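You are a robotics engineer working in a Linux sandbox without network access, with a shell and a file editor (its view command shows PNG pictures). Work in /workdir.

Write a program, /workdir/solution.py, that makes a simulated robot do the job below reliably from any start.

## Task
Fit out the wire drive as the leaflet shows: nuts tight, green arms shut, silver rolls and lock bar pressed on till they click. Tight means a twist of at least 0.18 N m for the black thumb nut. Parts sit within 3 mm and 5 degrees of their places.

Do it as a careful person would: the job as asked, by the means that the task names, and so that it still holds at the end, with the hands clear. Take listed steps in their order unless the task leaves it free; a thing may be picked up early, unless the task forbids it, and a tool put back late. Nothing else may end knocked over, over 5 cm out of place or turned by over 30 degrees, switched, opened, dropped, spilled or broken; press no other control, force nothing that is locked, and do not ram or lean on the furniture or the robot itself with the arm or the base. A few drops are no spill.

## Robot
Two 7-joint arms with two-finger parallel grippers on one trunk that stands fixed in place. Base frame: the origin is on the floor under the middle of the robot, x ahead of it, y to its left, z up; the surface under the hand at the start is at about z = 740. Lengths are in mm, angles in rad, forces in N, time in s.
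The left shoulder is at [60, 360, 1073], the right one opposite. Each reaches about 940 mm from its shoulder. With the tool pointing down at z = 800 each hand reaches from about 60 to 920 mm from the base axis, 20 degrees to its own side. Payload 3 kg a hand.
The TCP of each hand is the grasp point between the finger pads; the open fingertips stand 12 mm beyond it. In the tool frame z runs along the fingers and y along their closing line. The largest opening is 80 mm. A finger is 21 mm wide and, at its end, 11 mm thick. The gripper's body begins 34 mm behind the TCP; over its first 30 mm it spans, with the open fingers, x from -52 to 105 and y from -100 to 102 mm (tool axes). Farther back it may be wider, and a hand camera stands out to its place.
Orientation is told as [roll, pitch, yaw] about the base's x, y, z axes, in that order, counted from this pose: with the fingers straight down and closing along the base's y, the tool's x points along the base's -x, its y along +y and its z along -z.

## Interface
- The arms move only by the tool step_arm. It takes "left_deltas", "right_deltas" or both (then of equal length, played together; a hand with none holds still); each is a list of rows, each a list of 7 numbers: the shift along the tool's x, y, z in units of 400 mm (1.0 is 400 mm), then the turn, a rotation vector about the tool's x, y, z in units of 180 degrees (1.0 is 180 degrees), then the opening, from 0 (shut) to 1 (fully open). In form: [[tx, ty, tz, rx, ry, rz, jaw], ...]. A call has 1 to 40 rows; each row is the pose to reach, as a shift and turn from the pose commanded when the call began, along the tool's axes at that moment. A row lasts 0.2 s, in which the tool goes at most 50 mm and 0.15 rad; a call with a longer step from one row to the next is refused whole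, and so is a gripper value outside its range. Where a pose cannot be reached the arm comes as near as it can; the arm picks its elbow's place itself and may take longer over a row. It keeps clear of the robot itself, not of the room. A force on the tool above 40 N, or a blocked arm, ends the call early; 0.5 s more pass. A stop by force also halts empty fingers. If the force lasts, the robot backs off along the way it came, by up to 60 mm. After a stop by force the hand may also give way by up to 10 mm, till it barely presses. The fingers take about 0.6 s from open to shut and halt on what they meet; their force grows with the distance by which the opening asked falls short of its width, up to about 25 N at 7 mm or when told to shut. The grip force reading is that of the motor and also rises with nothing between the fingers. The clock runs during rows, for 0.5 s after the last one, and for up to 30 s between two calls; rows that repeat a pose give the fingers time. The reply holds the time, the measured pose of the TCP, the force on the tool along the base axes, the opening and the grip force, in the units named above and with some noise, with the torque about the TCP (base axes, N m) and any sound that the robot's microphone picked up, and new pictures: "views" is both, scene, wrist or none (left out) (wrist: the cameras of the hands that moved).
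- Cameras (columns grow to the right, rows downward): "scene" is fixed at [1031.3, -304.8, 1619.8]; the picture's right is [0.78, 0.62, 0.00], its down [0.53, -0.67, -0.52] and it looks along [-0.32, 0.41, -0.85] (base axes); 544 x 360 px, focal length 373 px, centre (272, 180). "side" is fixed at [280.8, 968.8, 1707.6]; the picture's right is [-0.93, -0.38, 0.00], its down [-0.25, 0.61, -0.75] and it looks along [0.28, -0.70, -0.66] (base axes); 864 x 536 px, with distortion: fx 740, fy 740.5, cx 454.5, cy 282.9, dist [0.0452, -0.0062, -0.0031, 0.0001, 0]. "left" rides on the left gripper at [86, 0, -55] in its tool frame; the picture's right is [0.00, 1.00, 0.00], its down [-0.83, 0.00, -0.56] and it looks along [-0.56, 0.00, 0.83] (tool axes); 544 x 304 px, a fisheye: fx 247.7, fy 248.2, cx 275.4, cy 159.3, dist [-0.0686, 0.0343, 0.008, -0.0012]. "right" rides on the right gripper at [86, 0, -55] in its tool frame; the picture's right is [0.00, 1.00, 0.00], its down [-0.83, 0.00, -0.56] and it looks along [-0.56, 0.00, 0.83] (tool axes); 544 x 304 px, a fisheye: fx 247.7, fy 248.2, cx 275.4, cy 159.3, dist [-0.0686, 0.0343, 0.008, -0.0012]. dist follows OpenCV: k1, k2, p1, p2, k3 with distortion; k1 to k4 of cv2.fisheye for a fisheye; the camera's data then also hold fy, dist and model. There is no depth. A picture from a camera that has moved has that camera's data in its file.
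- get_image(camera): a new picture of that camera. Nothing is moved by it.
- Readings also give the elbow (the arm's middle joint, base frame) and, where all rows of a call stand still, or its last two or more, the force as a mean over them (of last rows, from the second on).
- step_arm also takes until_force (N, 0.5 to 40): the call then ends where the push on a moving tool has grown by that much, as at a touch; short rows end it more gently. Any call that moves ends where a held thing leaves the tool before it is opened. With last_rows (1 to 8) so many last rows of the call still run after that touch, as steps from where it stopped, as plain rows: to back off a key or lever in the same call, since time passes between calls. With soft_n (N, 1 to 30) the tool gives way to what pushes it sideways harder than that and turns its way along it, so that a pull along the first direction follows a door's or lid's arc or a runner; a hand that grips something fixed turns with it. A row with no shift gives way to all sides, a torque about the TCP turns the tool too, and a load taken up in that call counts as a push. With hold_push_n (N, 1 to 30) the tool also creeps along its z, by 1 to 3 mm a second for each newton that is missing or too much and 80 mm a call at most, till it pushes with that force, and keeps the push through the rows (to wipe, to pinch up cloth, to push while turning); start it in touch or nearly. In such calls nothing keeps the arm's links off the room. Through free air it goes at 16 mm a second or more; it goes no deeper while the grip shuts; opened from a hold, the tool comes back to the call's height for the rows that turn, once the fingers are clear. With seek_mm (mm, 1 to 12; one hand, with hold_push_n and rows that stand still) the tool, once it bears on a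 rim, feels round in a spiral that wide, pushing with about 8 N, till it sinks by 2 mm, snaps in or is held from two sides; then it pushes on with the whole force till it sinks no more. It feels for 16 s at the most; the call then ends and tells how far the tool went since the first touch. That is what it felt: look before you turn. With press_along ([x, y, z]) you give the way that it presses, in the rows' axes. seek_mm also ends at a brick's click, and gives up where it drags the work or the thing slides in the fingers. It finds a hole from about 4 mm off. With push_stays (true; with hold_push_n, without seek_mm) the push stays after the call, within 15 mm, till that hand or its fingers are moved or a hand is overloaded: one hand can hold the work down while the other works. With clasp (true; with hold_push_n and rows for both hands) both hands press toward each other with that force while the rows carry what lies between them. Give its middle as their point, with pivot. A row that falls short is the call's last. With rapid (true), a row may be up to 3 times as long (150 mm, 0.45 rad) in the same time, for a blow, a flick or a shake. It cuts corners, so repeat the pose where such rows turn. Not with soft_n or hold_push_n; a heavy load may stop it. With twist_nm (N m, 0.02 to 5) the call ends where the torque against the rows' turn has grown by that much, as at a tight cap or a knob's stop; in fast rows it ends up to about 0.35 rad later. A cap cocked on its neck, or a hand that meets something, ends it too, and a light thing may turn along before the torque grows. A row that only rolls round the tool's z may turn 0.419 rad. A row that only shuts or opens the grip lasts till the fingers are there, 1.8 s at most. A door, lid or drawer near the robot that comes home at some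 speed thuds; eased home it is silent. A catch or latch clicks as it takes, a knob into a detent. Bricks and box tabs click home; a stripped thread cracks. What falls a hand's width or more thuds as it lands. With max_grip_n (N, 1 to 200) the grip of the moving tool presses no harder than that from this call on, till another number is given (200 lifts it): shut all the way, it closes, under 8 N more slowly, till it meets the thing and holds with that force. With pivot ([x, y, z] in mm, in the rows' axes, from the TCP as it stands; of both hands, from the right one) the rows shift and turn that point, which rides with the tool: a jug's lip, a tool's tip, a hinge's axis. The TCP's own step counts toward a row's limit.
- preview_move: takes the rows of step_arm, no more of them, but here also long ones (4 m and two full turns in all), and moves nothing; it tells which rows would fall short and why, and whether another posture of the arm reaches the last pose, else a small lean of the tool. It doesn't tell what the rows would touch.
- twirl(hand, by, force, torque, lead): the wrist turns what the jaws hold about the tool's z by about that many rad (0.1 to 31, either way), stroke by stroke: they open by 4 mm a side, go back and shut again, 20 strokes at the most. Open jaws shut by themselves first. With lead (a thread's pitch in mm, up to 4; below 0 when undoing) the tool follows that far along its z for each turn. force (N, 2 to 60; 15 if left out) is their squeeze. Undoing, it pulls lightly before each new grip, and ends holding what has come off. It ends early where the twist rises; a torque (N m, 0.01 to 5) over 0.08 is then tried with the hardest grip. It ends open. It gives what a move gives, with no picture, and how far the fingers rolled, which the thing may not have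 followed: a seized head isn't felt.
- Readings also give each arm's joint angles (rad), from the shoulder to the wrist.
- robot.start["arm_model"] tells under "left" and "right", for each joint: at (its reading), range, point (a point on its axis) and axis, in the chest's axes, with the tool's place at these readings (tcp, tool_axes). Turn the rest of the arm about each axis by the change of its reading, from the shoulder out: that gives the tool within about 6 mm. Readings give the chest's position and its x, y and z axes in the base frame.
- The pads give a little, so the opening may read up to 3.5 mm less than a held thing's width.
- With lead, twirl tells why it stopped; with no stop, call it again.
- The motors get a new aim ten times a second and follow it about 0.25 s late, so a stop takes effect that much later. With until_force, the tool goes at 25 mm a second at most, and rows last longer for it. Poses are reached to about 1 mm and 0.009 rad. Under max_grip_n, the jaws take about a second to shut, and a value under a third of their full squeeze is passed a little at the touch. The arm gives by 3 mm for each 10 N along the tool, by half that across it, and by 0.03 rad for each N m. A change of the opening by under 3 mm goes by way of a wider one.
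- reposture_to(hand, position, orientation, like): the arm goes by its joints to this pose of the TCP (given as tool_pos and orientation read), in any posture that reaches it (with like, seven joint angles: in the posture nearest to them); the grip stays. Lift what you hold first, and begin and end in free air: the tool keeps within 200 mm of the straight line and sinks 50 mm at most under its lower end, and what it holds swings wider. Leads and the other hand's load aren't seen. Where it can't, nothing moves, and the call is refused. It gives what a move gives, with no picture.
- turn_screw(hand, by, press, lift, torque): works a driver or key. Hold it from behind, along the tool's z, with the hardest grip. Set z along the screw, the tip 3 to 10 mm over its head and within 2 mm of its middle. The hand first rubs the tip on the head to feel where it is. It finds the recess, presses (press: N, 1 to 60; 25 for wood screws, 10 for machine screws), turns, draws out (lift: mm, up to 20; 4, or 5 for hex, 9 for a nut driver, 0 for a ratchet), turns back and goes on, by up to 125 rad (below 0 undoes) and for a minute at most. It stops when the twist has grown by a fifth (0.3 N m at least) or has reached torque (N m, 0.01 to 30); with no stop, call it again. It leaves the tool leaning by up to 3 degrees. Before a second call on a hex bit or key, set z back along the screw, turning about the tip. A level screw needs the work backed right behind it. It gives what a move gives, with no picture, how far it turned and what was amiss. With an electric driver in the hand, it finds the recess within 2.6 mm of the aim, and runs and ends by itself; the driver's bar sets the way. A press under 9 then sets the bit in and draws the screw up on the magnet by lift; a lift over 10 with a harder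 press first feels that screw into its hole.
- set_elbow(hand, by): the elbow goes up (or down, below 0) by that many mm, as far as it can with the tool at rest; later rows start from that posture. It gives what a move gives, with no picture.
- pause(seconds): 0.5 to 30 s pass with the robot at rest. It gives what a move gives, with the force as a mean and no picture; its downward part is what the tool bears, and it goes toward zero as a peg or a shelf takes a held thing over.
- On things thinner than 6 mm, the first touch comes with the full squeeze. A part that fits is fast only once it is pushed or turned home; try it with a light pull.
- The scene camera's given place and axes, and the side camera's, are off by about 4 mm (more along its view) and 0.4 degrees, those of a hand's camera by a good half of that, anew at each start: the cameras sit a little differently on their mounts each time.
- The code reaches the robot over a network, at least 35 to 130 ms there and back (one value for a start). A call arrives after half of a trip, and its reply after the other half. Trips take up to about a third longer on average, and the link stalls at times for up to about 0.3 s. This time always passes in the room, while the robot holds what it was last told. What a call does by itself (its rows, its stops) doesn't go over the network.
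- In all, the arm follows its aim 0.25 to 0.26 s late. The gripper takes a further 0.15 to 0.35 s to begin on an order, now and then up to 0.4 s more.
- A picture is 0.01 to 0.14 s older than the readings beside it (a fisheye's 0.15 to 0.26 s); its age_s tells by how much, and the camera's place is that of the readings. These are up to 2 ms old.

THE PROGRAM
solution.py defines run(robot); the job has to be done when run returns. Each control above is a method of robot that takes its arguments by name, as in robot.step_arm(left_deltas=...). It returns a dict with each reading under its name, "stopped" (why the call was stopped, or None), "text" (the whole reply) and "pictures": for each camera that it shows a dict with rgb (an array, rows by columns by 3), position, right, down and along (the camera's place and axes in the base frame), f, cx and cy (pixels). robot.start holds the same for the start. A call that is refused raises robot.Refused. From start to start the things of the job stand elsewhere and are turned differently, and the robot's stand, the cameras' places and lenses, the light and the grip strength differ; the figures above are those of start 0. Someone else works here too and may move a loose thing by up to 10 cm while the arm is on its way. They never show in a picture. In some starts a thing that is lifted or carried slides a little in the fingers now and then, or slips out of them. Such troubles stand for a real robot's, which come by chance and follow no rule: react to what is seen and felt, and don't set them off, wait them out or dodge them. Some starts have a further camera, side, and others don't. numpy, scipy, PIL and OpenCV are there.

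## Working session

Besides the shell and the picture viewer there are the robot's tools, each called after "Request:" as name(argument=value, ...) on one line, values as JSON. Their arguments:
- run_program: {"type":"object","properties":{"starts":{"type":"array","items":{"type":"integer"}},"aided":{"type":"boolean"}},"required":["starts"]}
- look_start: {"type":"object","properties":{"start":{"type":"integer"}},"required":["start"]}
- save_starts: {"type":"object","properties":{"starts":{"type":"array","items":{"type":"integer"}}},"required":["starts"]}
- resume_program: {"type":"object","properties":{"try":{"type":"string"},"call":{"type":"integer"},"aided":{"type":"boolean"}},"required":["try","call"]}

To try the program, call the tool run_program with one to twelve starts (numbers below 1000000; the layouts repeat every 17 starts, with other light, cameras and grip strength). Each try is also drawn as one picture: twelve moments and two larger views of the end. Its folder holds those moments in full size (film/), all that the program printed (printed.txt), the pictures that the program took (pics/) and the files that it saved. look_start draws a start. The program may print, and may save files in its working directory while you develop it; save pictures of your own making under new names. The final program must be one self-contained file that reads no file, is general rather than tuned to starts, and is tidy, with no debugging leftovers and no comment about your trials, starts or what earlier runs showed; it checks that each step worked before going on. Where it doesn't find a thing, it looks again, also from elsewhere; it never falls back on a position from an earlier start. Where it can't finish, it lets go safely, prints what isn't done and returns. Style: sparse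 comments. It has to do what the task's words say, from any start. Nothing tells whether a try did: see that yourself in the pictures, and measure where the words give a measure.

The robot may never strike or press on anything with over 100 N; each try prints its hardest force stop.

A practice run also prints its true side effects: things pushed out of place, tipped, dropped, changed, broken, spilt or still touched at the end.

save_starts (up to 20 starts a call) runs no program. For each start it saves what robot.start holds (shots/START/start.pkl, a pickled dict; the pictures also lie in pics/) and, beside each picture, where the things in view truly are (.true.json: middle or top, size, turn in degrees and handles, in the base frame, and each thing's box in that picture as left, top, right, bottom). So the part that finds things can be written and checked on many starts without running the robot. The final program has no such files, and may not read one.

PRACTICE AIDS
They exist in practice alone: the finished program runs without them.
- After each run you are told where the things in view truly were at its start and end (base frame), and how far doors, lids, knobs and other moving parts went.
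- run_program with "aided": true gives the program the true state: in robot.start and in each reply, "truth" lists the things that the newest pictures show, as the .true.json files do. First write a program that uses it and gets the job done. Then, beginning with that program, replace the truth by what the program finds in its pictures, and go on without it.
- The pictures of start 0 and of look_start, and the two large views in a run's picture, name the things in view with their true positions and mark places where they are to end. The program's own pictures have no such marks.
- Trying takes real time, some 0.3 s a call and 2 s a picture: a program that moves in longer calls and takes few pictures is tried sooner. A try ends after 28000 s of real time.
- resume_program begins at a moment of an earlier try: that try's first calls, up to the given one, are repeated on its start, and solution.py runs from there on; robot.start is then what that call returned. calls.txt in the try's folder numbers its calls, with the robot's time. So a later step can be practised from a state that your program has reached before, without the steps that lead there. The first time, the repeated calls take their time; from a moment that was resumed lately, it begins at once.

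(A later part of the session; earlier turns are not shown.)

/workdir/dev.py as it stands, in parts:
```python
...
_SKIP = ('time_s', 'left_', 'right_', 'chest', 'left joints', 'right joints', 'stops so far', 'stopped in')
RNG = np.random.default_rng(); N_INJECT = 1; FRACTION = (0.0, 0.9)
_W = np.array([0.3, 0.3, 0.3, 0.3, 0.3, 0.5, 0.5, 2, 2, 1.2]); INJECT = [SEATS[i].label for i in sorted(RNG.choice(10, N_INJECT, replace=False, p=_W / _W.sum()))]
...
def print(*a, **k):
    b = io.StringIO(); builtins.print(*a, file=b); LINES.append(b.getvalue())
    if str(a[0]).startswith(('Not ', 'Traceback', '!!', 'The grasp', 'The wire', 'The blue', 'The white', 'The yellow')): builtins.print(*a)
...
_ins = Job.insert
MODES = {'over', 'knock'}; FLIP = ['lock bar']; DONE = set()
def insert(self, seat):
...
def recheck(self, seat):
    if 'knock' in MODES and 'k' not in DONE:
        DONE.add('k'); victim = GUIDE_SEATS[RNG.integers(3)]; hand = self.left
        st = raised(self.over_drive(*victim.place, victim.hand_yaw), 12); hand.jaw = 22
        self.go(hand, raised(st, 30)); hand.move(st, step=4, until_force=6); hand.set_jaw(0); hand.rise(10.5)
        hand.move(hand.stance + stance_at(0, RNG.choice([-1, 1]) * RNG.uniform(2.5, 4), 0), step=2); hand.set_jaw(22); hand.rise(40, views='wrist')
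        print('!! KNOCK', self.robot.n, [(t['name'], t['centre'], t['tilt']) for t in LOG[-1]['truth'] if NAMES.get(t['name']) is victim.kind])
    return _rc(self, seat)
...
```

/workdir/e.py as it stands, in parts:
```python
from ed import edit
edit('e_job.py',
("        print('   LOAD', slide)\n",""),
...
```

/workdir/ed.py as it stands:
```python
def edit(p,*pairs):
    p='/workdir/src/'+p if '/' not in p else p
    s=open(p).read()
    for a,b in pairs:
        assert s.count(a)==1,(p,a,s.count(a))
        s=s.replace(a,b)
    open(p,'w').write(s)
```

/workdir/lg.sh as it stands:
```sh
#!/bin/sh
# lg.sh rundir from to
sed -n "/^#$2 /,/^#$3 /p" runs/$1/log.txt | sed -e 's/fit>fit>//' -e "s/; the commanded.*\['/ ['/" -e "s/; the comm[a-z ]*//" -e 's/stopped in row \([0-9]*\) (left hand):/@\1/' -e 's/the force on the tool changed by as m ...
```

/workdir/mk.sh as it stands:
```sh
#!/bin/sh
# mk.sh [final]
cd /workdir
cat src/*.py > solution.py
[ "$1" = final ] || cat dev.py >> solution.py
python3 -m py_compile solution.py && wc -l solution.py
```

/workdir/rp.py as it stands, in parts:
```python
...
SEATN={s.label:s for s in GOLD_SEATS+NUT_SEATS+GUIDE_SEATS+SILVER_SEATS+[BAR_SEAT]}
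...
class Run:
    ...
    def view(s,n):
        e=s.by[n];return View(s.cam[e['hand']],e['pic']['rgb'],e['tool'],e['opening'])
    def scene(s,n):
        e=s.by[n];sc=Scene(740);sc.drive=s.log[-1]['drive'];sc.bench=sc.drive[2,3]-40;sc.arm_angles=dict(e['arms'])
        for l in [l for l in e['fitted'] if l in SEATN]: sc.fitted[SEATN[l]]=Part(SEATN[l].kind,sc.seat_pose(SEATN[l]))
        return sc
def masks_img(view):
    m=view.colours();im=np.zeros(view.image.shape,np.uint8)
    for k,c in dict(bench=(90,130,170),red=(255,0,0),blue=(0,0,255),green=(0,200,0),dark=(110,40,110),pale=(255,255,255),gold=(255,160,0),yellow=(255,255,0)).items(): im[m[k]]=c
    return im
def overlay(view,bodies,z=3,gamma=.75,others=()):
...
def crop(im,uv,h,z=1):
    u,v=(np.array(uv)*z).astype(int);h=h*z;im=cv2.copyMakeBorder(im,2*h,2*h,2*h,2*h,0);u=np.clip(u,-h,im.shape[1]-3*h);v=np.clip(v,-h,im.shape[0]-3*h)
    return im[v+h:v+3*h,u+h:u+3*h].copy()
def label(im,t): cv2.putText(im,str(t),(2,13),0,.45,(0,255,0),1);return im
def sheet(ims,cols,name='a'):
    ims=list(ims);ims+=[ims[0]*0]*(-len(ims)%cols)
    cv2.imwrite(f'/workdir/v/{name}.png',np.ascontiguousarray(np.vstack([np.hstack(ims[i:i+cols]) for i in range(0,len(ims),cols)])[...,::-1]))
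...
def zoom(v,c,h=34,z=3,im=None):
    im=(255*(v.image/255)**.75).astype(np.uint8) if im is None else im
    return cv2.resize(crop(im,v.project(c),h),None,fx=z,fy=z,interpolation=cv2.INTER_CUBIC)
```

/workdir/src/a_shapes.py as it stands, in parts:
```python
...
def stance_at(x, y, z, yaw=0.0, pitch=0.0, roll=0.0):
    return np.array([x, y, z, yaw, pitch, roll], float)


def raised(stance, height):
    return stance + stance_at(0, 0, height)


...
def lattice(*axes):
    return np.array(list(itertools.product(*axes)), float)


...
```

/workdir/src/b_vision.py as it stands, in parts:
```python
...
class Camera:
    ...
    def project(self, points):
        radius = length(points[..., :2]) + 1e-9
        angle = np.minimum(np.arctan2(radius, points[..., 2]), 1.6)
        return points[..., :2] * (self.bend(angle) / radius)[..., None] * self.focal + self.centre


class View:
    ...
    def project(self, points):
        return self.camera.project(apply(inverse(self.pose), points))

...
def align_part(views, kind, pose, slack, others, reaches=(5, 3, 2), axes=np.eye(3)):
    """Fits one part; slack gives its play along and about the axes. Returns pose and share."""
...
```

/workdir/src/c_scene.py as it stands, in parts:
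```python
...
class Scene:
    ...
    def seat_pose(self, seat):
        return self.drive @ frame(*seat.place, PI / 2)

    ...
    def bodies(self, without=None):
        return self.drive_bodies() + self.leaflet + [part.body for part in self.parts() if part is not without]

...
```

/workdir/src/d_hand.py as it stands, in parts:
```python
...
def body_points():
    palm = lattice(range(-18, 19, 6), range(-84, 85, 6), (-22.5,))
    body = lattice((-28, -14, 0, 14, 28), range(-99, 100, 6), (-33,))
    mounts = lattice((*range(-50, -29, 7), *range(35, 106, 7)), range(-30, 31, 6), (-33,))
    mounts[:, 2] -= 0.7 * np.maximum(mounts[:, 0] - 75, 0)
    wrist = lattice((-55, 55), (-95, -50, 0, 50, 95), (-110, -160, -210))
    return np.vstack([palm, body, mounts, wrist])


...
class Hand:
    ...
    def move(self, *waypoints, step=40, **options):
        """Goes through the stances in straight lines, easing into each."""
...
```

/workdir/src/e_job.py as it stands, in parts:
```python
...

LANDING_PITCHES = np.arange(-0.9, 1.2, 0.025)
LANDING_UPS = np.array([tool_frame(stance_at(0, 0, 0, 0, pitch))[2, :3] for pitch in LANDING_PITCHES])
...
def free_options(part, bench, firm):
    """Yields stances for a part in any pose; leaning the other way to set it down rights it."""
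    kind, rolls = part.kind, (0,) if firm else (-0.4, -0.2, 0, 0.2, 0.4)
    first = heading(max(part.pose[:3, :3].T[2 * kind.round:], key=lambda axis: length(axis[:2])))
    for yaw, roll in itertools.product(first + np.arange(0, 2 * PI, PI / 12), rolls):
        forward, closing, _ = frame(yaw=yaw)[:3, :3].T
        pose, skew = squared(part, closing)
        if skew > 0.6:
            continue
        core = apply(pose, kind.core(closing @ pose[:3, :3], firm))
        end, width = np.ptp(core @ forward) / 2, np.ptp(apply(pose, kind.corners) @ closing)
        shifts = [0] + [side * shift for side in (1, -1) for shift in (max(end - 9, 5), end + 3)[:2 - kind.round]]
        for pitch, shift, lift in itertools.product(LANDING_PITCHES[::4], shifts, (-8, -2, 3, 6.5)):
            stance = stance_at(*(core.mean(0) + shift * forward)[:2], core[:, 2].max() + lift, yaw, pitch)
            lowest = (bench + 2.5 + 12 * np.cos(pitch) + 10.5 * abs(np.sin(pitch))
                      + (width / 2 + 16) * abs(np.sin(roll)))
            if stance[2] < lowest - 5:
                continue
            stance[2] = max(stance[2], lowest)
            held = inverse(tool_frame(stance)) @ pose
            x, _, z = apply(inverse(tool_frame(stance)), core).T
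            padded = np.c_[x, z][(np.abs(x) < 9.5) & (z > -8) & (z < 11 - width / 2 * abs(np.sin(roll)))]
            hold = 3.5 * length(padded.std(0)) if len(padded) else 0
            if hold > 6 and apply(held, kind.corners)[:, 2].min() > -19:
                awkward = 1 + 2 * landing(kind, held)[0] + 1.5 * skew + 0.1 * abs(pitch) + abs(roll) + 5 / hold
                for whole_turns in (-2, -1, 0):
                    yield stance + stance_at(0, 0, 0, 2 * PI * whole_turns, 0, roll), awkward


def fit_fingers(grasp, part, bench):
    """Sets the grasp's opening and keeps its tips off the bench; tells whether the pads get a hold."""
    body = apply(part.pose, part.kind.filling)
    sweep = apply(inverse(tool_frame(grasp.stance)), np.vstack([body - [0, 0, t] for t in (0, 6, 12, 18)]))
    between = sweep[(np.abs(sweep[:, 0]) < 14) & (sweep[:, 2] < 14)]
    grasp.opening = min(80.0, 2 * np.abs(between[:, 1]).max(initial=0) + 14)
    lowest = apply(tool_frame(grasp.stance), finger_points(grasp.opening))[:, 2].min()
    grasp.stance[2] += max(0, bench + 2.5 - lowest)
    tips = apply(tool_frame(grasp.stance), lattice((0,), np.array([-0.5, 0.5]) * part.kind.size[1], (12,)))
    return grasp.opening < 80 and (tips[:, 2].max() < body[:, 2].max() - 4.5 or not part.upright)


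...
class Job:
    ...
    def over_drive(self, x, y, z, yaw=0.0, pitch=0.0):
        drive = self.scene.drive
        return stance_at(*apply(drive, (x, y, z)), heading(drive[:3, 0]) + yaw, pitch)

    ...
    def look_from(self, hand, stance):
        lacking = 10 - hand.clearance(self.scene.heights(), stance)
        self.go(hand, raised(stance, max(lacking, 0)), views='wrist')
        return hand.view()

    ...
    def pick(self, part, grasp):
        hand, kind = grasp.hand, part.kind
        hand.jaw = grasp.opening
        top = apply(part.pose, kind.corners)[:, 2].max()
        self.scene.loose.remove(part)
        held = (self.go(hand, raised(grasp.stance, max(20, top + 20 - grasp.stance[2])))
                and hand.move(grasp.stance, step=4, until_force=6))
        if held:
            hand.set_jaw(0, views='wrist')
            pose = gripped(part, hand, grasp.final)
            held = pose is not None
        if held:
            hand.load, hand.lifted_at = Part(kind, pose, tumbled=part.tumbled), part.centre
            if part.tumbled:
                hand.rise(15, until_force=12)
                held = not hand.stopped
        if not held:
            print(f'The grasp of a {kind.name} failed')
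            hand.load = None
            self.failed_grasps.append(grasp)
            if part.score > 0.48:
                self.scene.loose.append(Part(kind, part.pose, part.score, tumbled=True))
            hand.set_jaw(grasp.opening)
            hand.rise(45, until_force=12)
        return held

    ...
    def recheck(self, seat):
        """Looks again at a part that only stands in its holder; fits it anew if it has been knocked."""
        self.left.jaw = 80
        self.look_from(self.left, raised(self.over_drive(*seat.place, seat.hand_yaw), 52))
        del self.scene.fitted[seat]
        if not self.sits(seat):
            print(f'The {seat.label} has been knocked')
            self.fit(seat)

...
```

```bash
cd /workdir; export OMP_NUM_THREADS=1 OPENBLAS_NUM_THREADS=1; for f in runs/03[4-9]*/log.txt runs/04*/log.txt; do echo -n "$(basename $(dirname $f) | sed s/_start/:/) "; grep DRIVE $f | sed -n 2p | sed 's/ *DRIVE \[\([^]]*\)\].*mount/\1/' | tr -d ','| awk '{printf "%s; ",$3}'; done; echo; grep -E 'DRIVE|pick>move|pick>go|^#[0-9] ' runs/046_start415/log.txt | head -24 | sed -e 's/fit>fit>//' | cut -c1-170; ./lg.sh 046_start414 110 128 150 | grep -v SAW
```

```text
035:217 036:217 037:234 779.71; 037:237 779.7; 037:238 779.77; 037:240 779.55; 037:243 779.56; 037:245 780.33; 038:244 779.45; 038:247 780.52; 038:248 779.2; 038:251 779.79; 038:252 779.49; 038:254 779.97; 042:319 780.04; 042:322 779.04; 044:302 779.32; 044:336 780.04; 044:353 779.37; 045:404 779.76; 045:405 779.93; 045:406 779.53; 045:407 778.65; 045:408 780.81; 045:409 779.52; 046:410 778.98; 046:411 780.26; 046:412 779.74; 046:413 778.88; 046:414 778.64; 046:415 779.14; 
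#1 3 r survey>find_drive>move  p[429.9, -519.7, 999.9] o[0.0, 0.0, 0.0] j80.3 F[-0.1, 0.7, -0.4] E1397  
#2 6 l survey>find_drive>move {'views': 'wrist'} p[639.8, 79.6, 1011.0] o[0.0, 0.0, 0.0] j79.9 F[-1.0, -0.5, -0.8] E1343  
   DRIVE [763.41, 49.21, 777.32] -0.0022 {1: 45.0, -1: 45.2} share 0.85 mount [85.6, 0.7, -54.1]
#3 14 l survey>find_drive>look_from>go>travel>move {'views': 'wrist'} p[752.7, 49.5, 891.6] o[-0.002, 0.002, 1.199] j79.9 F[-0.2, -0.3, 0.1] E1212  
#4 17 l survey>find_drive>look_from>go>travel>move {'views': 'wrist'} p[714.1, 49.4, 906.8] o[0.003, -0.347, -0.005] j79.9 F[0.2, 0.2, -0.7] E1288  
#5 20 l survey>find_drive>look_from>go>travel>move {'views': 'wrist'} p[683.6, 50.5, 886.4] o[-0.002, 0.347, -0.004] j79.9 F[-0.5, 0.3, 0.0] E1208  
#6 24 l survey>find_drive>look_from>go>travel>move {'views': 'wrist'} p[743.1, 79.9, 882.5] o[0.0, -0.002, -1.569] j79.9 F[0.7, -0.1, -0.8] E1220  
#7 27 l survey>find_drive>look_from>go>travel>move {'views': 'wrist'} p[723.5, 59.4, 897.4] o[0.0, -0.197, -2.7] j79.9 F[-0.5, 0.2, 0.4] E1194  
   DRIVE [760.12, 49.91, 779.14] -0.0003 {1: 45.2, -1: 45.1} share 0.87 mount [88.98, -0.52, -57.01]
#8 54 l survey>search>look_from>go>travel>move  p[630.0, 298.7, 938.5] o[0.005, -0.002, -0.012] j79.9 F[-0.8, 0.0, 0.0] E1359  
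#9 55 l survey>search>look_from>go>travel>move {'views': 'wrist'} p[630.1, 299.0, 938.2] o[-0.004, -0.004, -0.004] j79.9 F[0.1, -0.2, -0.2] E1360  
   DRIVE [760.12, 49.91, 779.14] -0.0003 {1: 45.0, -1: 45.1} share 0.89 mount [89.35, 0.43, -55.24]
#17 88 l fetch>pick>go>travel>move  p[676.8, 221.1, 773.2] o[-0.002, 0.0, -1.047] j55.1 F[0.0, -0.4, -0.2] E1255  
#18 90 l fetch>pick>move {'until_force': 6} p[677.8, 222.9, 756.0] o[-0.002, 0.0, -1.047] j55.1 F[-0.2, -0.2, -0.2] E1246  
#28 114 l fetch>pick>go>travel>move  p[591.4, 282.8, 771.6] o[0.0, 0.002, -0.878] j55.5 F[0.6, -0.2, -0.3] E1305  
#29 116 l fetch>pick>move {'until_force': 6} p[590.7, 282.6, 751.9] o[0.0, 0.0, -0.878] j55.9 F[-0.2, 0.4, 0.1] E1290 stopped in row 5 (left hand): the force on the tool 
#38 154 l fetch>pick>go>travel>move  p[589.0, 282.2, 773.2] o[0.001, 0.006, -0.52] j55.6 F[0.1, -0.3, -0.3] E1306  
#39 156 l fetch>pick>move {'until_force': 6} p[589.3, 282.0, 753.2] o[0.001, 0.006, -0.52] j55.6 F[0.2, -0.2, -0.6] E1293  
#51 183 l fetch>pick>go>travel>move  p[799.0, 229.6, 781.6] o[-0.002, 0.0, -0.871] j43.1 F[-1.0, 0.2, 0.0] E1164  
#52 185 l fetch>pick>move {'until_force': 6} p[799.4, 229.8, 759.2] o[-0.002, 0.0, -0.871] j43.1 F[0.3, -0.7, 0.4] E1146  
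#70 385 l fetch>pick>go>travel>move  p[791.2, 365.0, 783.8] o[-0.005, 0.0, -0.869] j43.1 F[-0.5, 0.6, -0.6] E1188  
#71 387 l fetch>pick>move {'until_force': 6} p[791.4, 364.0, 758.7] o[-0.005, 0.0, -0.869] j43.1 F[-0.3, -0.4, 0.7] E1172  
#93 595 l fetch>pick>go>travel>move  p[720.0, 399.6, 794.2] o[0.003, -0.002, -1.333] j25.9 F[0.0, 0.1, 0.9] E1251  
#94 598 l fetch>pick>move {'until_force': 6} p[718.2, 400.4, 768.2] o[0.004, -0.002, -1.325] j25.9 F[-0.2, 0.1, 0.2] E1237  
#110 460 l fetch>confirm>examine>look_from>go {views: wrist} p[610.4, 245.8, 809.5] o[0.005, 0.002, 1.199] j79.9 F[0.3, 0.5, -0.9] E1313  
   EX 110 thumb 609 243 752 t90 s0.89 e2 t90
#111 482 l fetch>pick>go>travel>rise>move  p[610.4, 245.1, 820.8] o[0.003, 0.002, 1.199] j47.8 F[0.8, -0.2, 0.3] E1318  
#112 482 l fetch>pick>go>travel>lift_elbow {by: 250} p[610.4, 245.1, 820.7] o[0.005, 0.002, 1.199] j47.8 F[0.9, -0.1, -0.7] E1318  [left hand out of r
#113 488 l fetch>pick>go  p[608.7, 253.4, 815.7] o[0.005, -0.599, -1.447] j47.8 F[-0.2, -0.4, -1.1] E1198  
#114 491 l fetch>pick>go>travel>lift_elbow {by: 250} p[608.9, 253.0, 815.7] o[0.005, -0.6, -1.445] j47.8 F[-0.5, -0.7, -0.2] E1314  [left hand out of 
#115 492 l fetch>pick>go  p[608.2, 253.3, 786.3] o[0.006, -0.599, -1.445] j47.8 F[0.2, 0.3, 0.9] E1298  
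#116 494 l fetch>pick>move {until_force: 6} p[608.1, 254.0, 757.1] o[0.006, -0.599, -1.445] j47.8 F[-0.2, -0.7, 0.0] E1278  
#117 496 l fetch>pick>set_jaw>stay {views: wrist} p[608.1, 254.1, 757.1] o[0.006, -0.599, -1.445] j28.8 F[0.4, 0.4, 0.3] E1278  
#118 497 l fetch>pick>rise>move {until_force: 12} p[607.6, 254.0, 772.5] o[0.004, -0.599, -1.445] j28.8 F[0.3, 0.1, -0.2] E1290  
#119 498 l fetch>set_down>set_down>go>travel>rise>move  p[608.3, 254.7, 781.9] o[0.006, -0.599, -1.445] j28.8 F[0.3, 0.0, -1.0] E1298  
#120 499 l fetch>set_down>set_down>go>travel>lift_elbow {by: 250} p[608.4, 254.7, 781.9] o[0.006, -0.599, -1.445] j28.8 F[-0.6, -0.2, 0.1] E1298  [lef
#121 503 l fetch>set_down>set_down>go  p[610.1, 255.0, 805.7] o[-0.005, 0.946, -1.857] j28.8 F[0.8, -1.0, 0.3] E1230  
#122 505 l fetch>set_down>set_down>go>travel>lift_elbow {by: 250} p[610.4, 255.1, 805.7] o[-0.005, 0.946, -1.855] j28.7 F[0.0, 0.2, -1.3] E1272  [left
#123 506 l fetch>set_down>set_down>go  p[610.0, 255.1, 782.1] o[0.007, 0.946, -1.836] j28.7 F[-1.1, 0.8, 1.3] E1259 @3 the force on the tool passed it
#124 507 l fetch>set_down>set_down>move {until_force: 3} p[610.0, 255.2, 781.9] o[0.003, 0.946, -1.836] j28.7 F[0.3, 0.4, -0.8] E1257 @1 touch
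#125 508 l fetch>set_down>set_down>release>set_jaw>stay  p[610.1, 255.2, 782.0] o[0.003, 0.946, -1.838] j38.5 F[-0.7, 0.1, -0.3] E1257  
#126 511 l fetch>set_down>set_down>release>rise>move {views: wrist} p[610.3, 255.2, 821.5] o[0.003, 0.946, -1.838] j38.5 F[0.6, -0.4, 0.5] E1280  
!! SET 126 l thumb 611 259 t0
#127 516 l fetch>confirm>examine>look_from>go {views: wrist} p[611.0, 260.0, 809.8] o[-0.002, 0.0, 0.0] j79.9 F[-0.4, -0.2, 0.3] E1316  
#128 519 l fetch>confirm>examine>look_from>go {views: wrist} p[611.2, 259.1, 810.3] o[-0.005, 0.003, -1.101] j79.9 F[-0.1, 0.5, 0.1] E1315  
```

```bash
cd /workdir; grep -h 'SLID' runs/03[4-9]*/log.txt runs/04*/log.txt | sed 's/.*SLID [0-9]* //' | awk '{print}' | cut -c1-70 | sort | uniq | head -50; grep -n '^12[2-5]\b' runs/046_start414/calls.txt | cut -c1-150; sed -n '122,130p' runs/046_start414/calls.txt | cut -c1-140; cat > solution.py <<'E'
def run(robot):
    print(robot.start['left_tool_pos'], robot.start['left_orientation'])
    for c in ('scene', 'side', 'right', 'left'):
        try: robot.get_image(camera=c)
        except robot.Refused as e: print(e)
E
```

```text
black thumb nut off(tool) [-0.1  0.5  5.6] tilt 2
red lock bar off(tool) [ 0.  -0.1 -0.6] tilt 180
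red lock bar off(tool) [ 0.3  0.2 -0. ] tilt 180
red lock bar off(tool) [ 0.3  0.3 -0. ] tilt 180
red lock bar off(tool) [ 0.4 -0.2  0. ] tilt 180
red lock bar off(tool) [-0.3 -0.   0.8] tilt 179
red lock bar off(tool) [-0.5  0.1  0.2] tilt 180
silver pressure roll off(tool) [ 0.1 -0.3 -1.5] tilt 15
silver pressure roll off(tool) [ 0.2 -0.1  1. ] tilt 180
silver pressure roll off(tool) [-0.2 -0.4 -0.7] tilt 12
silver pressure roll off(tool) [-0.9 -0.1  0.4] tilt 180
silver pressure roll off(tool) [0.4 0.3 6.4] tilt 0
yellow wire guide off(tool) [ 0.  -0.2  3.3] tilt 0
122:122 504.7 s set_elbow
123:123 505.9 s step_arm
124:124 506.7 s step_arm
125:125 508.3 s step_arm
122 504.7 s set_elbow
123 505.9 s step_arm
124 506.7 s step_arm
125 508.3 s step_arm
126 511.1 s step_arm
127 516.1 s step_arm
128 519.0 s step_arm
129 521.9 s step_arm
130 524.8 s step_arm
```

Request:
resume_program(try="046_start414", call=124)

```text
start 414: the program ran to its end; ended at 506 s after 4 calls; force stops 0; side effects: none; picture: runs/047_start414/film.png
truly, at the start (base frame, mm): gold drive roll middle [619.0, 236.0, 746.0], turned -54.0 degrees; gold drive roll middle [713.0, 237.0, 746.0], turned -92.0 degrees; blue wire guide middle [861.0, 351.0, 757.0], turned -120.0 degrees; yellow wire guide middle [776.0, 220.0, 757.0], turned -117.0 degrees; white wire guide middle [839.0, 267.0, 757.0], turned -115.0 degrees; black thumb nut middle [777.0, 271.0, 752.0], turned -115.0 degrees; silver pressure roll middle [623.0, -98.0, 746.0], turned -61.0 degrees; black thumb nut middle [656.0, 316.0, 752.0], turned -117.0 degrees; silver pressure roll middle [604.0, -204.0, 746.0], turned -126.0 degrees; red lock bar middle [755.0, -162.0, 748.0], turned -103.0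 degrees; right pressure arm middle [789.0, -12.0, 787.0], turned to 45.0 degrees (shut 0.0, open 45.0); left pressure arm middle [789.0, 112.0, 787.0], turned to 45.0 degrees (shut 0.0, open 45.0); leaflet middle [971.0, -62.0, 873.0], turned -82.0 degrees
truly, at the end (base frame, mm): gold drive roll middle [695.0, 86.0, 792.0], turned -97.0 degrees; gold drive roll middle [694.0, 14.0, 792.0], turned -122.0 degrees; blue wire guide middle [861.0, 351.0, 757.0], turned -120.0 degrees; yellow wire guide middle [776.0, 220.0, 757.0], turned -117.0 degrees; white wire guide middle [839.0, 267.0, 757.0], turned -115.0 degrees; black thumb nut middle [641.0, 293.0, 752.0], turned 160.0 degrees; silver pressure roll middle [623.0, -98.0, 746.0], turned -61.0 degrees; black thumb nut middle [656.0, 317.0, 752.0], turned -115.0 degrees; silver pressure roll middle [604.0, -204.0, 746.0], turned -126.0 degrees; red lock bar middle [755.0, -162.0, 748.0], turned -103.0 degrees; left pressure arm middle [789.0, 112.0, 787.0], turned to 45.0 degrees (shut 0.0, open 45.0); right pressure arm middle [789.0, -12.0, 787.0], turned to 45.0 degrees (shut 0.0, open 45.0)
truly, parts that move: right pressure arm turns from 0 (shut) to 45 (open) degrees: 45 at the start, 45 to 45 on the way, 45 at the end; left pressure arm turns from 0 (shut) to 45 (open) degrees: 45 at the start, 45 to 45 on the way, 45 at the end
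[609.4, 254.5, 778.4] [0.046, 0.92, -1.808]
```

```bash
cd /workdir; ls runs/047_start414/pics; python3 - <<'E'
import cv2,glob,json,numpy as np
ims=[]
for f in sorted(glob.glob('/workdir/runs/047_start414/pics/*.png')):
    if 'scene' in f or 'side' in f:
        im=cv2.imread(f);j=json.load(open(f.replace('.png','.json')))
        d=np.array([660,150,790])-j['position'];z=d@j['along'];u=int(j['cx']+j['f']*(d@j['right'])/z);v=int(j['cy']+j['f']*(d@j['down'])/z)
        h=int(j['f']*200/z);im=cv2.copyMakeBorder(im,h,h,h,h,0)[v:v+2*h,u:u+2*h]
        ims.append(cv2.resize(im,(640,640),interpolation=cv2.INTER_CUBIC));print(f)
cv2.imwrite('/workdir/v/a.png',np.hstack(ims[-2:]))
E
```

```text
160_scene.json
160_scene.png
161_side.json
161_side.png
162_right.json
162_right.png
163_left.json
163_left.png
/workdir/runs/047_start414/pics/160_scene.png
/workdir/runs/047_start414/pics/161_side.png
```

View /workdir/v/a.png

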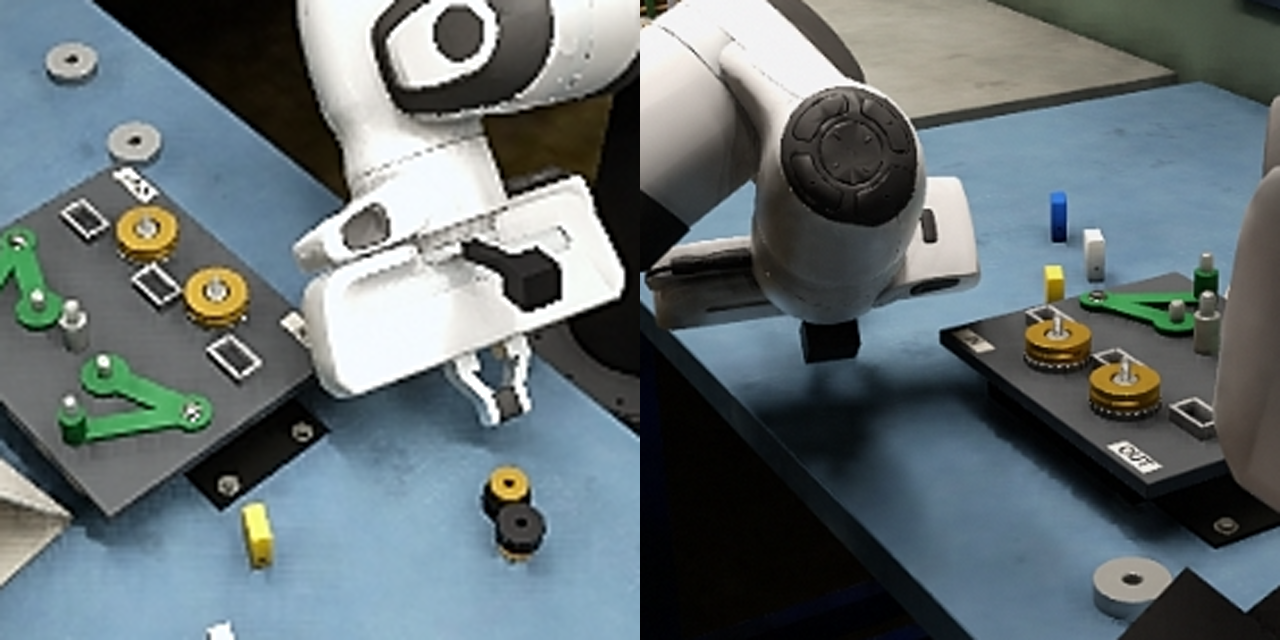

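```bash
cd /workdir; export OMP_NUM_THREADS=1 OPENBLAS_NUM_THREADS=1; python3 - <<'E'
from ed import edit
edit('d_hand.py',
("""    wrist = lattice((-55, 55), (-95, -50, 0, 50, 95), (-110, -160, -210))
    return np.vstack([palm, body, mounts, wrist])
""","""    back = lattice((-52,), range(-96, 97, 12), (-50, -65, -85))
    wrist = lattice((-55, 55), range(-96, 97, 24), (-110, -160, -210))
    return np.vstack([palm, body, mounts, back, wrist])
"""))
edit('e_job.py',
("LANDING_PITCHES = ","TIP_GAP = 3.2\nLANDING_PITCHES = "),
("lowest = (bench + 2.5 + 12","lowest = (bench + TIP_GAP + 12"),
("max(0, bench + 2.5 - lowest)","max(0, bench + TIP_GAP - lowest)"),
("and hand.move(grasp.stance, step=4, until_force=6))","and hand.move(grasp.stance, step=2.5, until_force=6))"),
("""        \"\"\"Looks again at a part that only stands in its holder; fits it anew if it has been knocked.\"\"\"
        self.left.jaw = 80
        self.look_from(self.left, raised(self.over_drive(*seat.place, seat.hand_yaw), 52))
""","""        \"\"\"Looks at a guide corner on, which shows any lean; fits it anew if it has been knocked.\"\"\"
        self.left.jaw = 80
        self.look_from(self.left, raised(self.over_drive(*seat.place, -2.4), 52))
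"""))
edit('/workdir/dev.py',
("MODES = {'over', 'knock'}","MODES = {'knock'}"),
("N_INJECT = 1","N_INJECT = 0"),
("stance_at(0, RNG.choice([-1, 1]) * RNG.uniform(2.5, 4), 0)","stance_at(0, RNG.choice([-1, 1]) * RNG.uniform(1.5, 3), 0)"))
E
./mk.sh
```

```text
1899 solution.py
```

Request:
run_program(starts=[416,417,418,419,420,421], aided=true)

```text
start 416: the program ran to its end; ended at 922 s after 208 calls; force stops 0; side effects: none; picture: runs/048_start416/film.png
truly, at the start (base frame, mm): gold drive roll middle [659.0, 261.0, 746.0], turned -65.0 degrees; gold drive roll middle [680.0, 333.0, 746.0], turned -96.0 degrees; blue wire guide middle [853.0, 382.0, 757.0], turned -101.0 degrees; yellow wire guide middle [790.0, 369.0, 757.0], turned -123.0 degrees; white wire guide middle [830.0, 233.0, 757.0], turned -93.0 degrees; black thumb nut middle [764.0, 222.0, 752.0], turned -102.0 degrees; silver pressure roll middle [589.0, -116.0, 746.0], turned -100.0 degrees; black thumb nut middle [744.0, 294.0, 752.0], turned -78.0 degrees; silver pressure roll middle [671.0, -192.0, 746.0], turned -129.0 degrees; red lock bar middle [814.0, -181.0, 748.0], turned -90.0 degrees; right pressure arm middle [789.0, -12.0, 787.0], turned to 45.0 degrees (shut 0.0, open 45.0); left pressure arm middle [789.0, 112.0, 787.0], turned to 45.0 degrees (shut 0.0, open 45.0); leaflet middle [980.0, 33.0, 873.0], turned -87.0 degrees
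truly, at the end (base frame, mm): gold drive roll middle [694.0, 86.0, 792.0], turned -104.0 degrees; gold drive roll middle [695.0, 14.0, 792.0], turned -136.0 degrees; blue wire guide middle [715.0, 128.0, 797.0], turned -90.0 degrees; yellow wire guide middle [715.0, 50.0, 797.0], turned -90.0 degrees; white wire guide middle [715.0, -28.0, 797.0], turned -90.0 degrees; black thumb nut middle [694.0, 14.0, 810.0], turned -163.0 degrees; silver pressure roll middle [736.0, 86.0, 792.0], turned -79.0 degrees; black thumb nut middle [695.0, 86.0, 810.0], turned -143.0 degrees; silver pressure roll middle [736.0, 14.0, 792.0], turned -69.0 degrees; red lock bar middle [779.0, 50.0, 812.0], turned -89.0 degrees
truly, parts that move: right pressure arm turns from 0 (shut) to 45 (open) degrees: 45 at the start, -0 to 45 on the way, 0.5 at the end; left pressure arm turns from 0 (shut) to 45 (open) degrees: 45 at the start, -0 to 45 on the way, 0.2 at the end
!! KNOCK 204 [('blue wire guide', [715.0, 128.0, 797.0], 0)]
The wire drive is fitted out
cpu 108 wall 760 pics 74

start 417: the program ran to its end; ended at 1089 s after 229 calls; force stops 0; side effects: none; picture: runs/048_start417/film.png
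truly, at the start (base frame, mm): gold drive roll middle [617.0, 179.0, 746.0], turned -91.0 degrees; gold drive roll middle [703.0, 376.0, 746.0], turned -78.0 degrees; blue wire guide middle [794.0, 360.0, 757.0], turned -90.0 degrees; yellow wire guide middle [784.0, 241.0, 757.0], turned -100.0 degrees; white wire guide middle [861.0, 286.0, 757.0], turned -85.0 degrees; black thumb nut middle [817.0, 185.0, 752.0], turned -72.0 degrees; silver pressure roll middle [688.0, -129.0, 746.0], turned -80.0 degrees; black thumb nut middle [674.0, 295.0, 752.0], turned -115.0 degrees; silver pressure roll middle [633.0, -246.0, 746.0], turned -111.0 degrees; red lock bar middle [883.0, -206.0, 748.0], turned -56.0 degrees; right pressure arm middle [789.0, -12.0, 787.0], turned to 45.0 degrees (shut 0.0, open 45.0); left pressure arm middle [789.0, 112.0, 787.0], turned to 45.0 degrees (shut 0.0, open 45.0)
truly, at the end (base frame, mm): gold drive roll middle [695.0, 86.0, 792.0], turned -130.0 degrees; gold drive roll middle [694.0, 14.0, 792.0], turned -119.0 degrees; blue wire guide middle [715.0, 128.0, 797.0], turned -90.0 degrees; yellow wire guide middle [784.0, 241.0, 757.0], turned -100.0 degrees; white wire guide middle [715.0, -28.0, 797.0], turned -90.0 degrees; black thumb nut middle [694.0, 14.0, 810.0], turned -95.0 degrees; silver pressure roll middle [688.0, -129.0, 746.0], turned -80.0 degrees; black thumb nut middle [694.0, 86.0, 810.0], turned -178.0 degrees; silver pressure roll middle [633.0, -246.0, 746.0], turned -111.0 degrees; red lock bar middle [883.0, -206.0, 748.0], turned -56.0 degrees
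truly, parts that move: right pressure arm turns from 0 (shut) to 45 (open) degrees: 45 at the start, 45 to 45 on the way, 45 at the end; left pressure arm turns from 0 (shut) to 45 (open) degrees: 45 at the start, 45 to 45 on the way, 45 at the end
!! EX 114 white 714 -27 795 t0 s0.34 e1 t0
!! NOT SITTING white guide
!! EX 148 white 714 -27 795 t0 s0.39 e1 t0
!! EX 174 white 714 -27 795 t0 s0.35 e1 t0
!! EX 208 white 714 -27 795 t0 s0.34 e1 t0
Not done: white guide, yellow guide, left silver roll, right silver roll, lock bar, arms shut; no white guide was found within reach
cpu 143 wall 889 pics 126

start 418: the program ran to its end; ended at 1106 s after 275 calls; force stops 0; side effects: none; picture: runs/048_start418/film.png
truly, at the start (base frame, mm): gold drive roll middle [703.0, 258.0, 746.0], turned -112.0 degrees; gold drive roll middle [670.0, 341.0, 746.0], turned -106.0 degrees; blue wire guide middle [813.0, 400.0, 757.0], turned -121.0 degrees; yellow wire guide middle [734.0, 332.0, 757.0], turned -98.0 degrees; white wire guide middle [849.0, 279.0, 757.0], turned -96.0 degrees; black thumb nut middle [803.0, 263.0, 752.0], turned -92.0 degrees; silver pressure roll middle [622.0, -128.0, 746.0], turned -60.0 degrees; black thumb nut middle [803.0, 347.0, 752.0], turned -69.0 degrees; silver pressure roll middle [661.0, -279.0, 746.0], turned -111.0 degrees; red lock bar middle [898.0, -193.0, 748.0], turned -80.0 degrees; left pressure arm middle [789.0, 112.0, 787.0], turned to 45.0 degrees (shut 0.0, open 45.0); right pressure arm middle [789.0, -12.0, 787.0], turned to 45.0 degrees (shut 0.0, open 45.0)
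truly, at the end (base frame, mm): gold drive roll middle [695.0, 86.0, 792.0], turned -152.0 degrees; gold drive roll middle [695.0, 15.0, 792.0], turned -145.0 degrees; blue wire guide middle [715.0, 128.0, 797.0], turned -90.0 degrees; yellow wire guide middle [715.0, 50.0, 797.0], turned -90.0 degrees; white wire guide middle [715.0, -28.0, 797.0], turned -90.0 degrees; black thumb nut middle [695.0, 86.0, 810.0], turned -163.0 degrees; silver pressure roll middle [735.0, 86.0, 792.0], turned 10.0 degrees; black thumb nut middle [695.0, 14.0, 810.0], turned -131.0 degrees; silver pressure roll middle [736.0, 14.0, 792.0], turned -62.0 degrees; red lock bar middle [779.0, 50.0, 812.0], turned -90.0 degrees
truly, parts that move: left pressure arm turns from 0 (shut) to 45 (open) degrees: 45 at the start, -0 to 45 on the way, -0 at the end; right pressure arm turns from 0 (shut) to 45 (open) degrees: 45 at the start, -0 to 45 on the way, 0.4 at the end
!! KNOCK 233 [('blue wire guide', [715.0, 130.0, 799.0], 9)]
!! NOT SITTING blue guide
The blue guide has been knocked
!! EX 246 blue 715 129 798 t9 s0.58 e0 t9
!! SET 255 l blue 715 252 t0
The wire drive is fitted out
cpu 121 wall 888 pics 99

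start 419: the program ran to its end; ended at 1084 s after 240 calls; force stops 0; side effects: none; picture: runs/048_start419/film.png
truly, at the start (base frame, mm): gold drive roll middle [594.0, 221.0, 746.0], turned -53.0 degrees; gold drive roll middle [646.0, 376.0, 746.0], turned -57.0 degrees; blue wire guide middle [724.0, 355.0, 757.0], turned -56.0 degrees; yellow wire guide middle [775.0, 234.0, 757.0], turned -57.0 degrees; white wire guide middle [768.0, 301.0, 757.0], turned -88.0 degrees; black thumb nut middle [674.0, 265.0, 752.0], turned -56.0 degrees; silver pressure roll middle [652.0, -146.0, 746.0], turned -100.0 degrees; black thumb nut middle [837.0, 198.0, 752.0], turned -63.0 degrees; silver pressure roll middle [651.0, -229.0, 746.0], turned -120.0 degrees; red lock bar middle [790.0, -231.0, 748.0], turned -93.0 degrees; right pressure arm middle [789.0, -12.0, 787.0], turned to 45.0 degrees (shut 0.0, open 45.0); left pressure arm middle [789.0, 112.0, 787.0], turned to 45.0 degrees (shut 0.0, open 45.0)
truly, at the end (base frame, mm): gold drive roll middle [695.0, 86.0, 792.0], turned -93.0 degrees; gold drive roll middle [695.0, 14.0, 792.0], turned -98.0 degrees; blue wire guide middle [715.0, 128.0, 797.0], turned -90.0 degrees; yellow wire guide middle [715.0, 50.0, 797.0], turned -90.0 degrees; white wire guide middle [715.0, -28.0, 797.0], turned -90.0 degrees; black thumb nut middle [695.0, 86.0, 810.0], turned -119.0 degrees; silver pressure roll middle [736.0, 86.0, 792.0], turned -50.0 degrees; black thumb nut middle [695.0, 14.0, 810.0], turned -86.0 degrees; silver pressure roll middle [736.0, 14.0, 792.0], turned -70.0 degrees; red lock bar middle [779.0, 50.0, 812.0], turned -90.0 degrees
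truly, parts that move: right pressure arm turns from 0 (shut) to 45 (open) degrees: 45 at the start, -0 to 45 on the way, 0.2 at the end; left pressure arm turns from 0 (shut) to 45 (open) degrees: 45 at the start, -0 to 45 on the way, 0.1 at the end
!! KNOCK 192 [('blue wire guide', [715.0, 123.0, 798.0], 59)]
!! NOT SITTING blue guide
The blue guide has been knocked
!! SET 219 r blue 602 112 t0
The wire drive is fitted out
cpu 154 wall 901 pics 92

start 420: the program ran to its end; ended at 1075 s after 254 calls; force stops 0; side effects: none; picture: runs/048_start420/film.png
truly, at the start (base frame, mm): gold drive roll middle [638.0, 239.0, 746.0], turned -122.0 degrees; gold drive roll middle [612.0, 307.0, 746.0], turned -83.0 degrees; blue wire guide middle [820.0, 389.0, 757.0], turned -98.0 degrees; yellow wire guide middle [767.0, 315.0, 757.0], turned -80.0 degrees; white wire guide middle [801.0, 267.0, 757.0], turned -117.0 degrees; black thumb nut middle [739.0, 271.0, 752.0], turned -85.0 degrees; silver pressure roll middle [615.0, -164.0, 746.0], turned -75.0 degrees; black thumb nut middle [714.0, 356.0, 752.0], turned -78.0 degrees; silver pressure roll middle [716.0, -233.0, 746.0], turned -115.0 degrees; red lock bar middle [832.0, -196.0, 748.0], turned -88.0 degrees; right pressure arm middle [789.0, -12.0, 787.0], turned to 45.0 degrees (shut 0.0, open 45.0); left pressure arm middle [789.0, 112.0, 787.0], turned to 45.0 degrees (shut 0.0, open 45.0)
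truly, at the end (base frame, mm): gold drive roll middle [695.0, 86.0, 792.0], turned -162.0 degrees; gold drive roll middle [695.0, 14.0, 792.0], turned -123.0 degrees; blue wire guide middle [715.0, 128.0, 797.0], turned -90.0 degrees; yellow wire guide middle [715.0, 50.0, 797.0], turned -90.0 degrees; white wire guide middle [715.0, -28.0, 797.0], turned -90.0 degrees; black thumb nut middle [695.0, 14.0, 810.0], turned -127.0 degrees; silver pressure roll middle [736.0, 86.0, 792.0], turned -24.0 degrees; black thumb nut middle [695.0, 86.0, 810.0], turned -139.0 degrees; silver pressure roll middle [736.0, 14.0, 792.0], turned -65.0 degrees; red lock bar middle [779.0, 50.0, 812.0], turned -90.0 degrees
truly, parts that move: right pressure arm turns from 0 (shut) to 45 (open) degrees: 45 at the start, -0 to 45 on the way, 0.2 at the end; left pressure arm turns from 0 (shut) to 45 (open) degrees: 45 at the start, -0 to 45 on the way, 0.4 at the end
!! EVENT 88 fit>fit>insert>insert>go>travel>move [717. 130. 832.] stopped in row 15 (left hand): the held thing left the tool; the comma [('blue wire guide', [756.0, 234.0, 757.0], -93.0, 0)]
The blue guide slipped out of the fingers
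!! KNOCK 212 [('yellow wire guide', [715.0, 47.0, 800.0], 14)]
!! NOT SITTING yellow guide
The yellow guide has been knocked
!! EX 227 yellow 715 46 799 t14 s0.59 e1 t14
!! SET 236 l yellow 597 44 t0
The wire drive is fitted out
cpu 136 wall 904 pics 101

start 421: the program ran to its end; ended at 1181 s after 296 calls; force stops 0; side effects: none; picture: runs/048_start421/film.png
truly, at the start (base frame, mm): gold drive roll middle [634.0, 219.0, 746.0], turned -76.0 degrees; gold drive roll middle [583.0, 350.0, 746.0], turned -95.0 degrees; blue wire guide middle [775.0, 308.0, 757.0], turned -124.0 degrees; yellow wire guide middle [939.0, 241.0, 757.0], turned -98.0 degrees; white wire guide middle [806.0, 202.0, 757.0], turned -76.0 degrees; black thumb nut middle [753.0, 255.0, 752.0], turned -75.0 degrees; silver pressure roll middle [639.0, -141.0, 746.0], turned -104.0 degrees; black thumb nut middle [812.0, 377.0, 752.0], turned -80.0 degrees; silver pressure roll middle [601.0, -245.0, 746.0], turned -115.0 degrees; red lock bar middle [782.0, -169.0, 748.0], turned -123.0 degrees; left pressure arm middle [789.0, 112.0, 787.0], turned to 45.0 degrees (shut 0.0, open 45.0); right pressure arm middle [789.0, -12.0, 787.0], turned to 45.0 degrees (shut 0.0, open 45.0)
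truly, at the end (base frame, mm): gold drive roll middle [694.0, 86.0, 792.0], turned -116.0 degrees; gold drive roll middle [695.0, 14.0, 792.0], turned -135.0 degrees; blue wire guide middle [715.0, 128.0, 797.0], turned -90.0 degrees; yellow wire guide middle [715.0, 50.0, 797.0], turned -90.0 degrees; white wire guide middle [715.0, -28.0, 797.0], turned -90.0 degrees; black thumb nut middle [694.0, 86.0, 810.0], turned -126.0 degrees; silver pressure roll middle [736.0, 86.0, 792.0], turned -45.0 degrees; black thumb nut middle [695.0, 14.0, 810.0], turned -145.0 degrees; silver pressure roll middle [735.0, 14.0, 792.0], turned -83.0 degrees; red lock bar middle [779.0, 50.0, 812.0], turned -90.0 degrees
truly, parts that move: left pressure arm turns from 0 (shut) to 45 (open) degrees: 45 at the start, -0 to 45 on the way, 0.3 at the end; right pressure arm turns from 0 (shut) to 45 (open) degrees: 45 at the start, -0 to 45 on the way, -0 at the end
The grasp of a silver roll failed
!! KNOCK 252 [('yellow wire guide', [717.0, 47.0, 800.0], 18)]
!! NOT SITTING yellow guide
The yellow guide has been knocked
!! SET 276 l yellow 598 43 t0
The wire drive is fitted out
cpu 132 wall 972 pics 109
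```

```bash
cd /workdir; export OMP_NUM_THREADS=1 OPENBLAS_NUM_THREADS=1; ./lg.sh 048_start417 100 115 150 | grep -v SAW; cat > t47.py <<'E'
from rp import *
R=Run('048_start417');seat=SEATN['white guide']
ns=[e['n'] for e in R.log if 105<=e['n']<=114 and ('release' in e['where'] or 'examine' in e['where'])];print(ns)
ims=[];ms=[]
for n in ns:
    s2=R.scene(n);v=R.view(n);home=s2.seat_pose(seat)
    pose,share=align_part([v],seat.kind,home,(1,1,3,0,0,0),s2.bodies(),(4,2.5,2))
    print(n,'%.2f'%share,(pose-home)[:3,3])
    ims.append(label(crop(overlay(v,[(seat.kind.shapes,pose)],2,others=s2.bodies()),v.project(home[:3,3]),55,2),f"{n} {share:.2f}"))
    ms.append(zoom(v,home[:3,3],55,2));
sheet(ims+ms+[zoom(R.view(n),home[:3,3],55,2,masks_img(R.view(n))) for n in ns],len(ns))
E
python3 t47.py
```

```text
#100 585 l fetch>pick>go  p[821.3, 315.2, 792.8] o[-0.004, -0.004, -1.491] j26.3 F[0.0, -0.8, 1.1] E1156  
#101 588 l fetch>pick>move {until_force: 6} p[821.3, 314.2, 768.0] o[-0.004, -0.004, -1.491] j26.3 F[0.7, -0.1, 0.5] E1138  
#102 589 l fetch>pick>set_jaw>stay {views: wrist} p[821.0, 314.1, 767.3] o[-0.003, 0.005, -1.491] j11.2 F[-0.6, -0.2, -0.3] E1138  
#103 593 l insert>insert>go {views: wrist} p[714.4, -28.0, 830.9] o[-0.002, 0.002, -1.573] j11.2 F[-0.3, 0.3, 0.0] E1178  
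   HELD white wire guide off(tool) [ 0.2 -0.4  0.4] tilt 1
   LOAD 1.75
#104 596 l insert>insert>move {until_force: 4} p[714.7, -28.3, 809.6] o[0.002, 0.002, -1.573] j11.2 F[-0.6, 0.2, 1.7] E1166 @10 touch
#105 597 l insert>insert>press>stay {hold_push_n: 6} p[714.6, -28.4, 809.4] o[0.005, 0.003, -1.571] j11.2 F[0.6, 0.3, 6.6] E1164  
#106 598 l insert>insert>press>rise>move  p[714.6, -28.4, 809.5] o[0.005, 0.002, -1.571] j11.2 F[1.7, -0.1, 3.3] E1164  
#107 600 l release>set_jaw>stay  p[713.6, -28.2, 807.6] o[-0.002, 0.002, -1.578] j19.0 F[0.1, -0.4, 0.4] E1163  
#108 602 l release>rise>move {views: wrist} p[713.9, -28.3, 847.5] o[-0.002, 0.002, -1.578] j19.0 F[-0.3, 0.4, -0.7] E1190  
#109 607 l sits>examine>look_from>go {views: wrist} p[714.4, -27.5, 862.4] o[-0.005, 0.003, -0.002] j79.4 F[0.4, 0.1, 0.1] E1200  
#110 609 l sits>examine>look_from>go {views: wrist} p[715.3, -28.4, 862.4] o[0.0, 0.005, -1.103] j79.4 F[-0.7, 0.1, -0.3] E1195  
#111 612 l sits>examine>look_from>go {views: wrist} p[714.8, -28.4, 863.1] o[-0.002, 0.003, -2.204] j79.4 F[0.3, -0.4, 0.2] E1192  
#112 615 l sits>examine>look_from>go {views: wrist} p[714.3, -27.6, 862.8] o[0.002, 0.0, 2.987] j79.4 F[-0.3, 0.6, 0.0] E1183  
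#113 620 l sits>examine>look_from>go  p[713.2, -29.1, 862.6] o[0.0, -0.002, -0.452] j79.4 F[0.4, -0.2, -0.1] E1198  
#114 624 l sits>examine>look_from>go {views: wrist} p[714.5, -28.3, 863.4] o[0.002, 0.005, 1.197] j79.4 F[0.1, -0.5, 0.3] E1199  
!! EX 114 white 714 -27 795 t0 s0.34 e1 t0
!! NOT SITTING white guide
#115 635 l fetch>search>look_from>go {views: wrist} p[630.6, 300.6, 938.3] o[-0.003, 0.004, -0.005] j79.4 F[-0.5, -0.3, -0.2] E1360  
[108, 109, 110, 111, 112, 114]
108 0.85 [ 0.34 -1.49 -1.98]
109 0.89 [ 0.12  0.12 -0.28]
110 0.83 [ 1.26 -0.26 -1.46]
111 0.77 [-0.11 -0.35 -1.03]
112 0.67 [-0.1   0.08 -0.95]
114 0.80 [ 0.43  0.84 -0.95]
```

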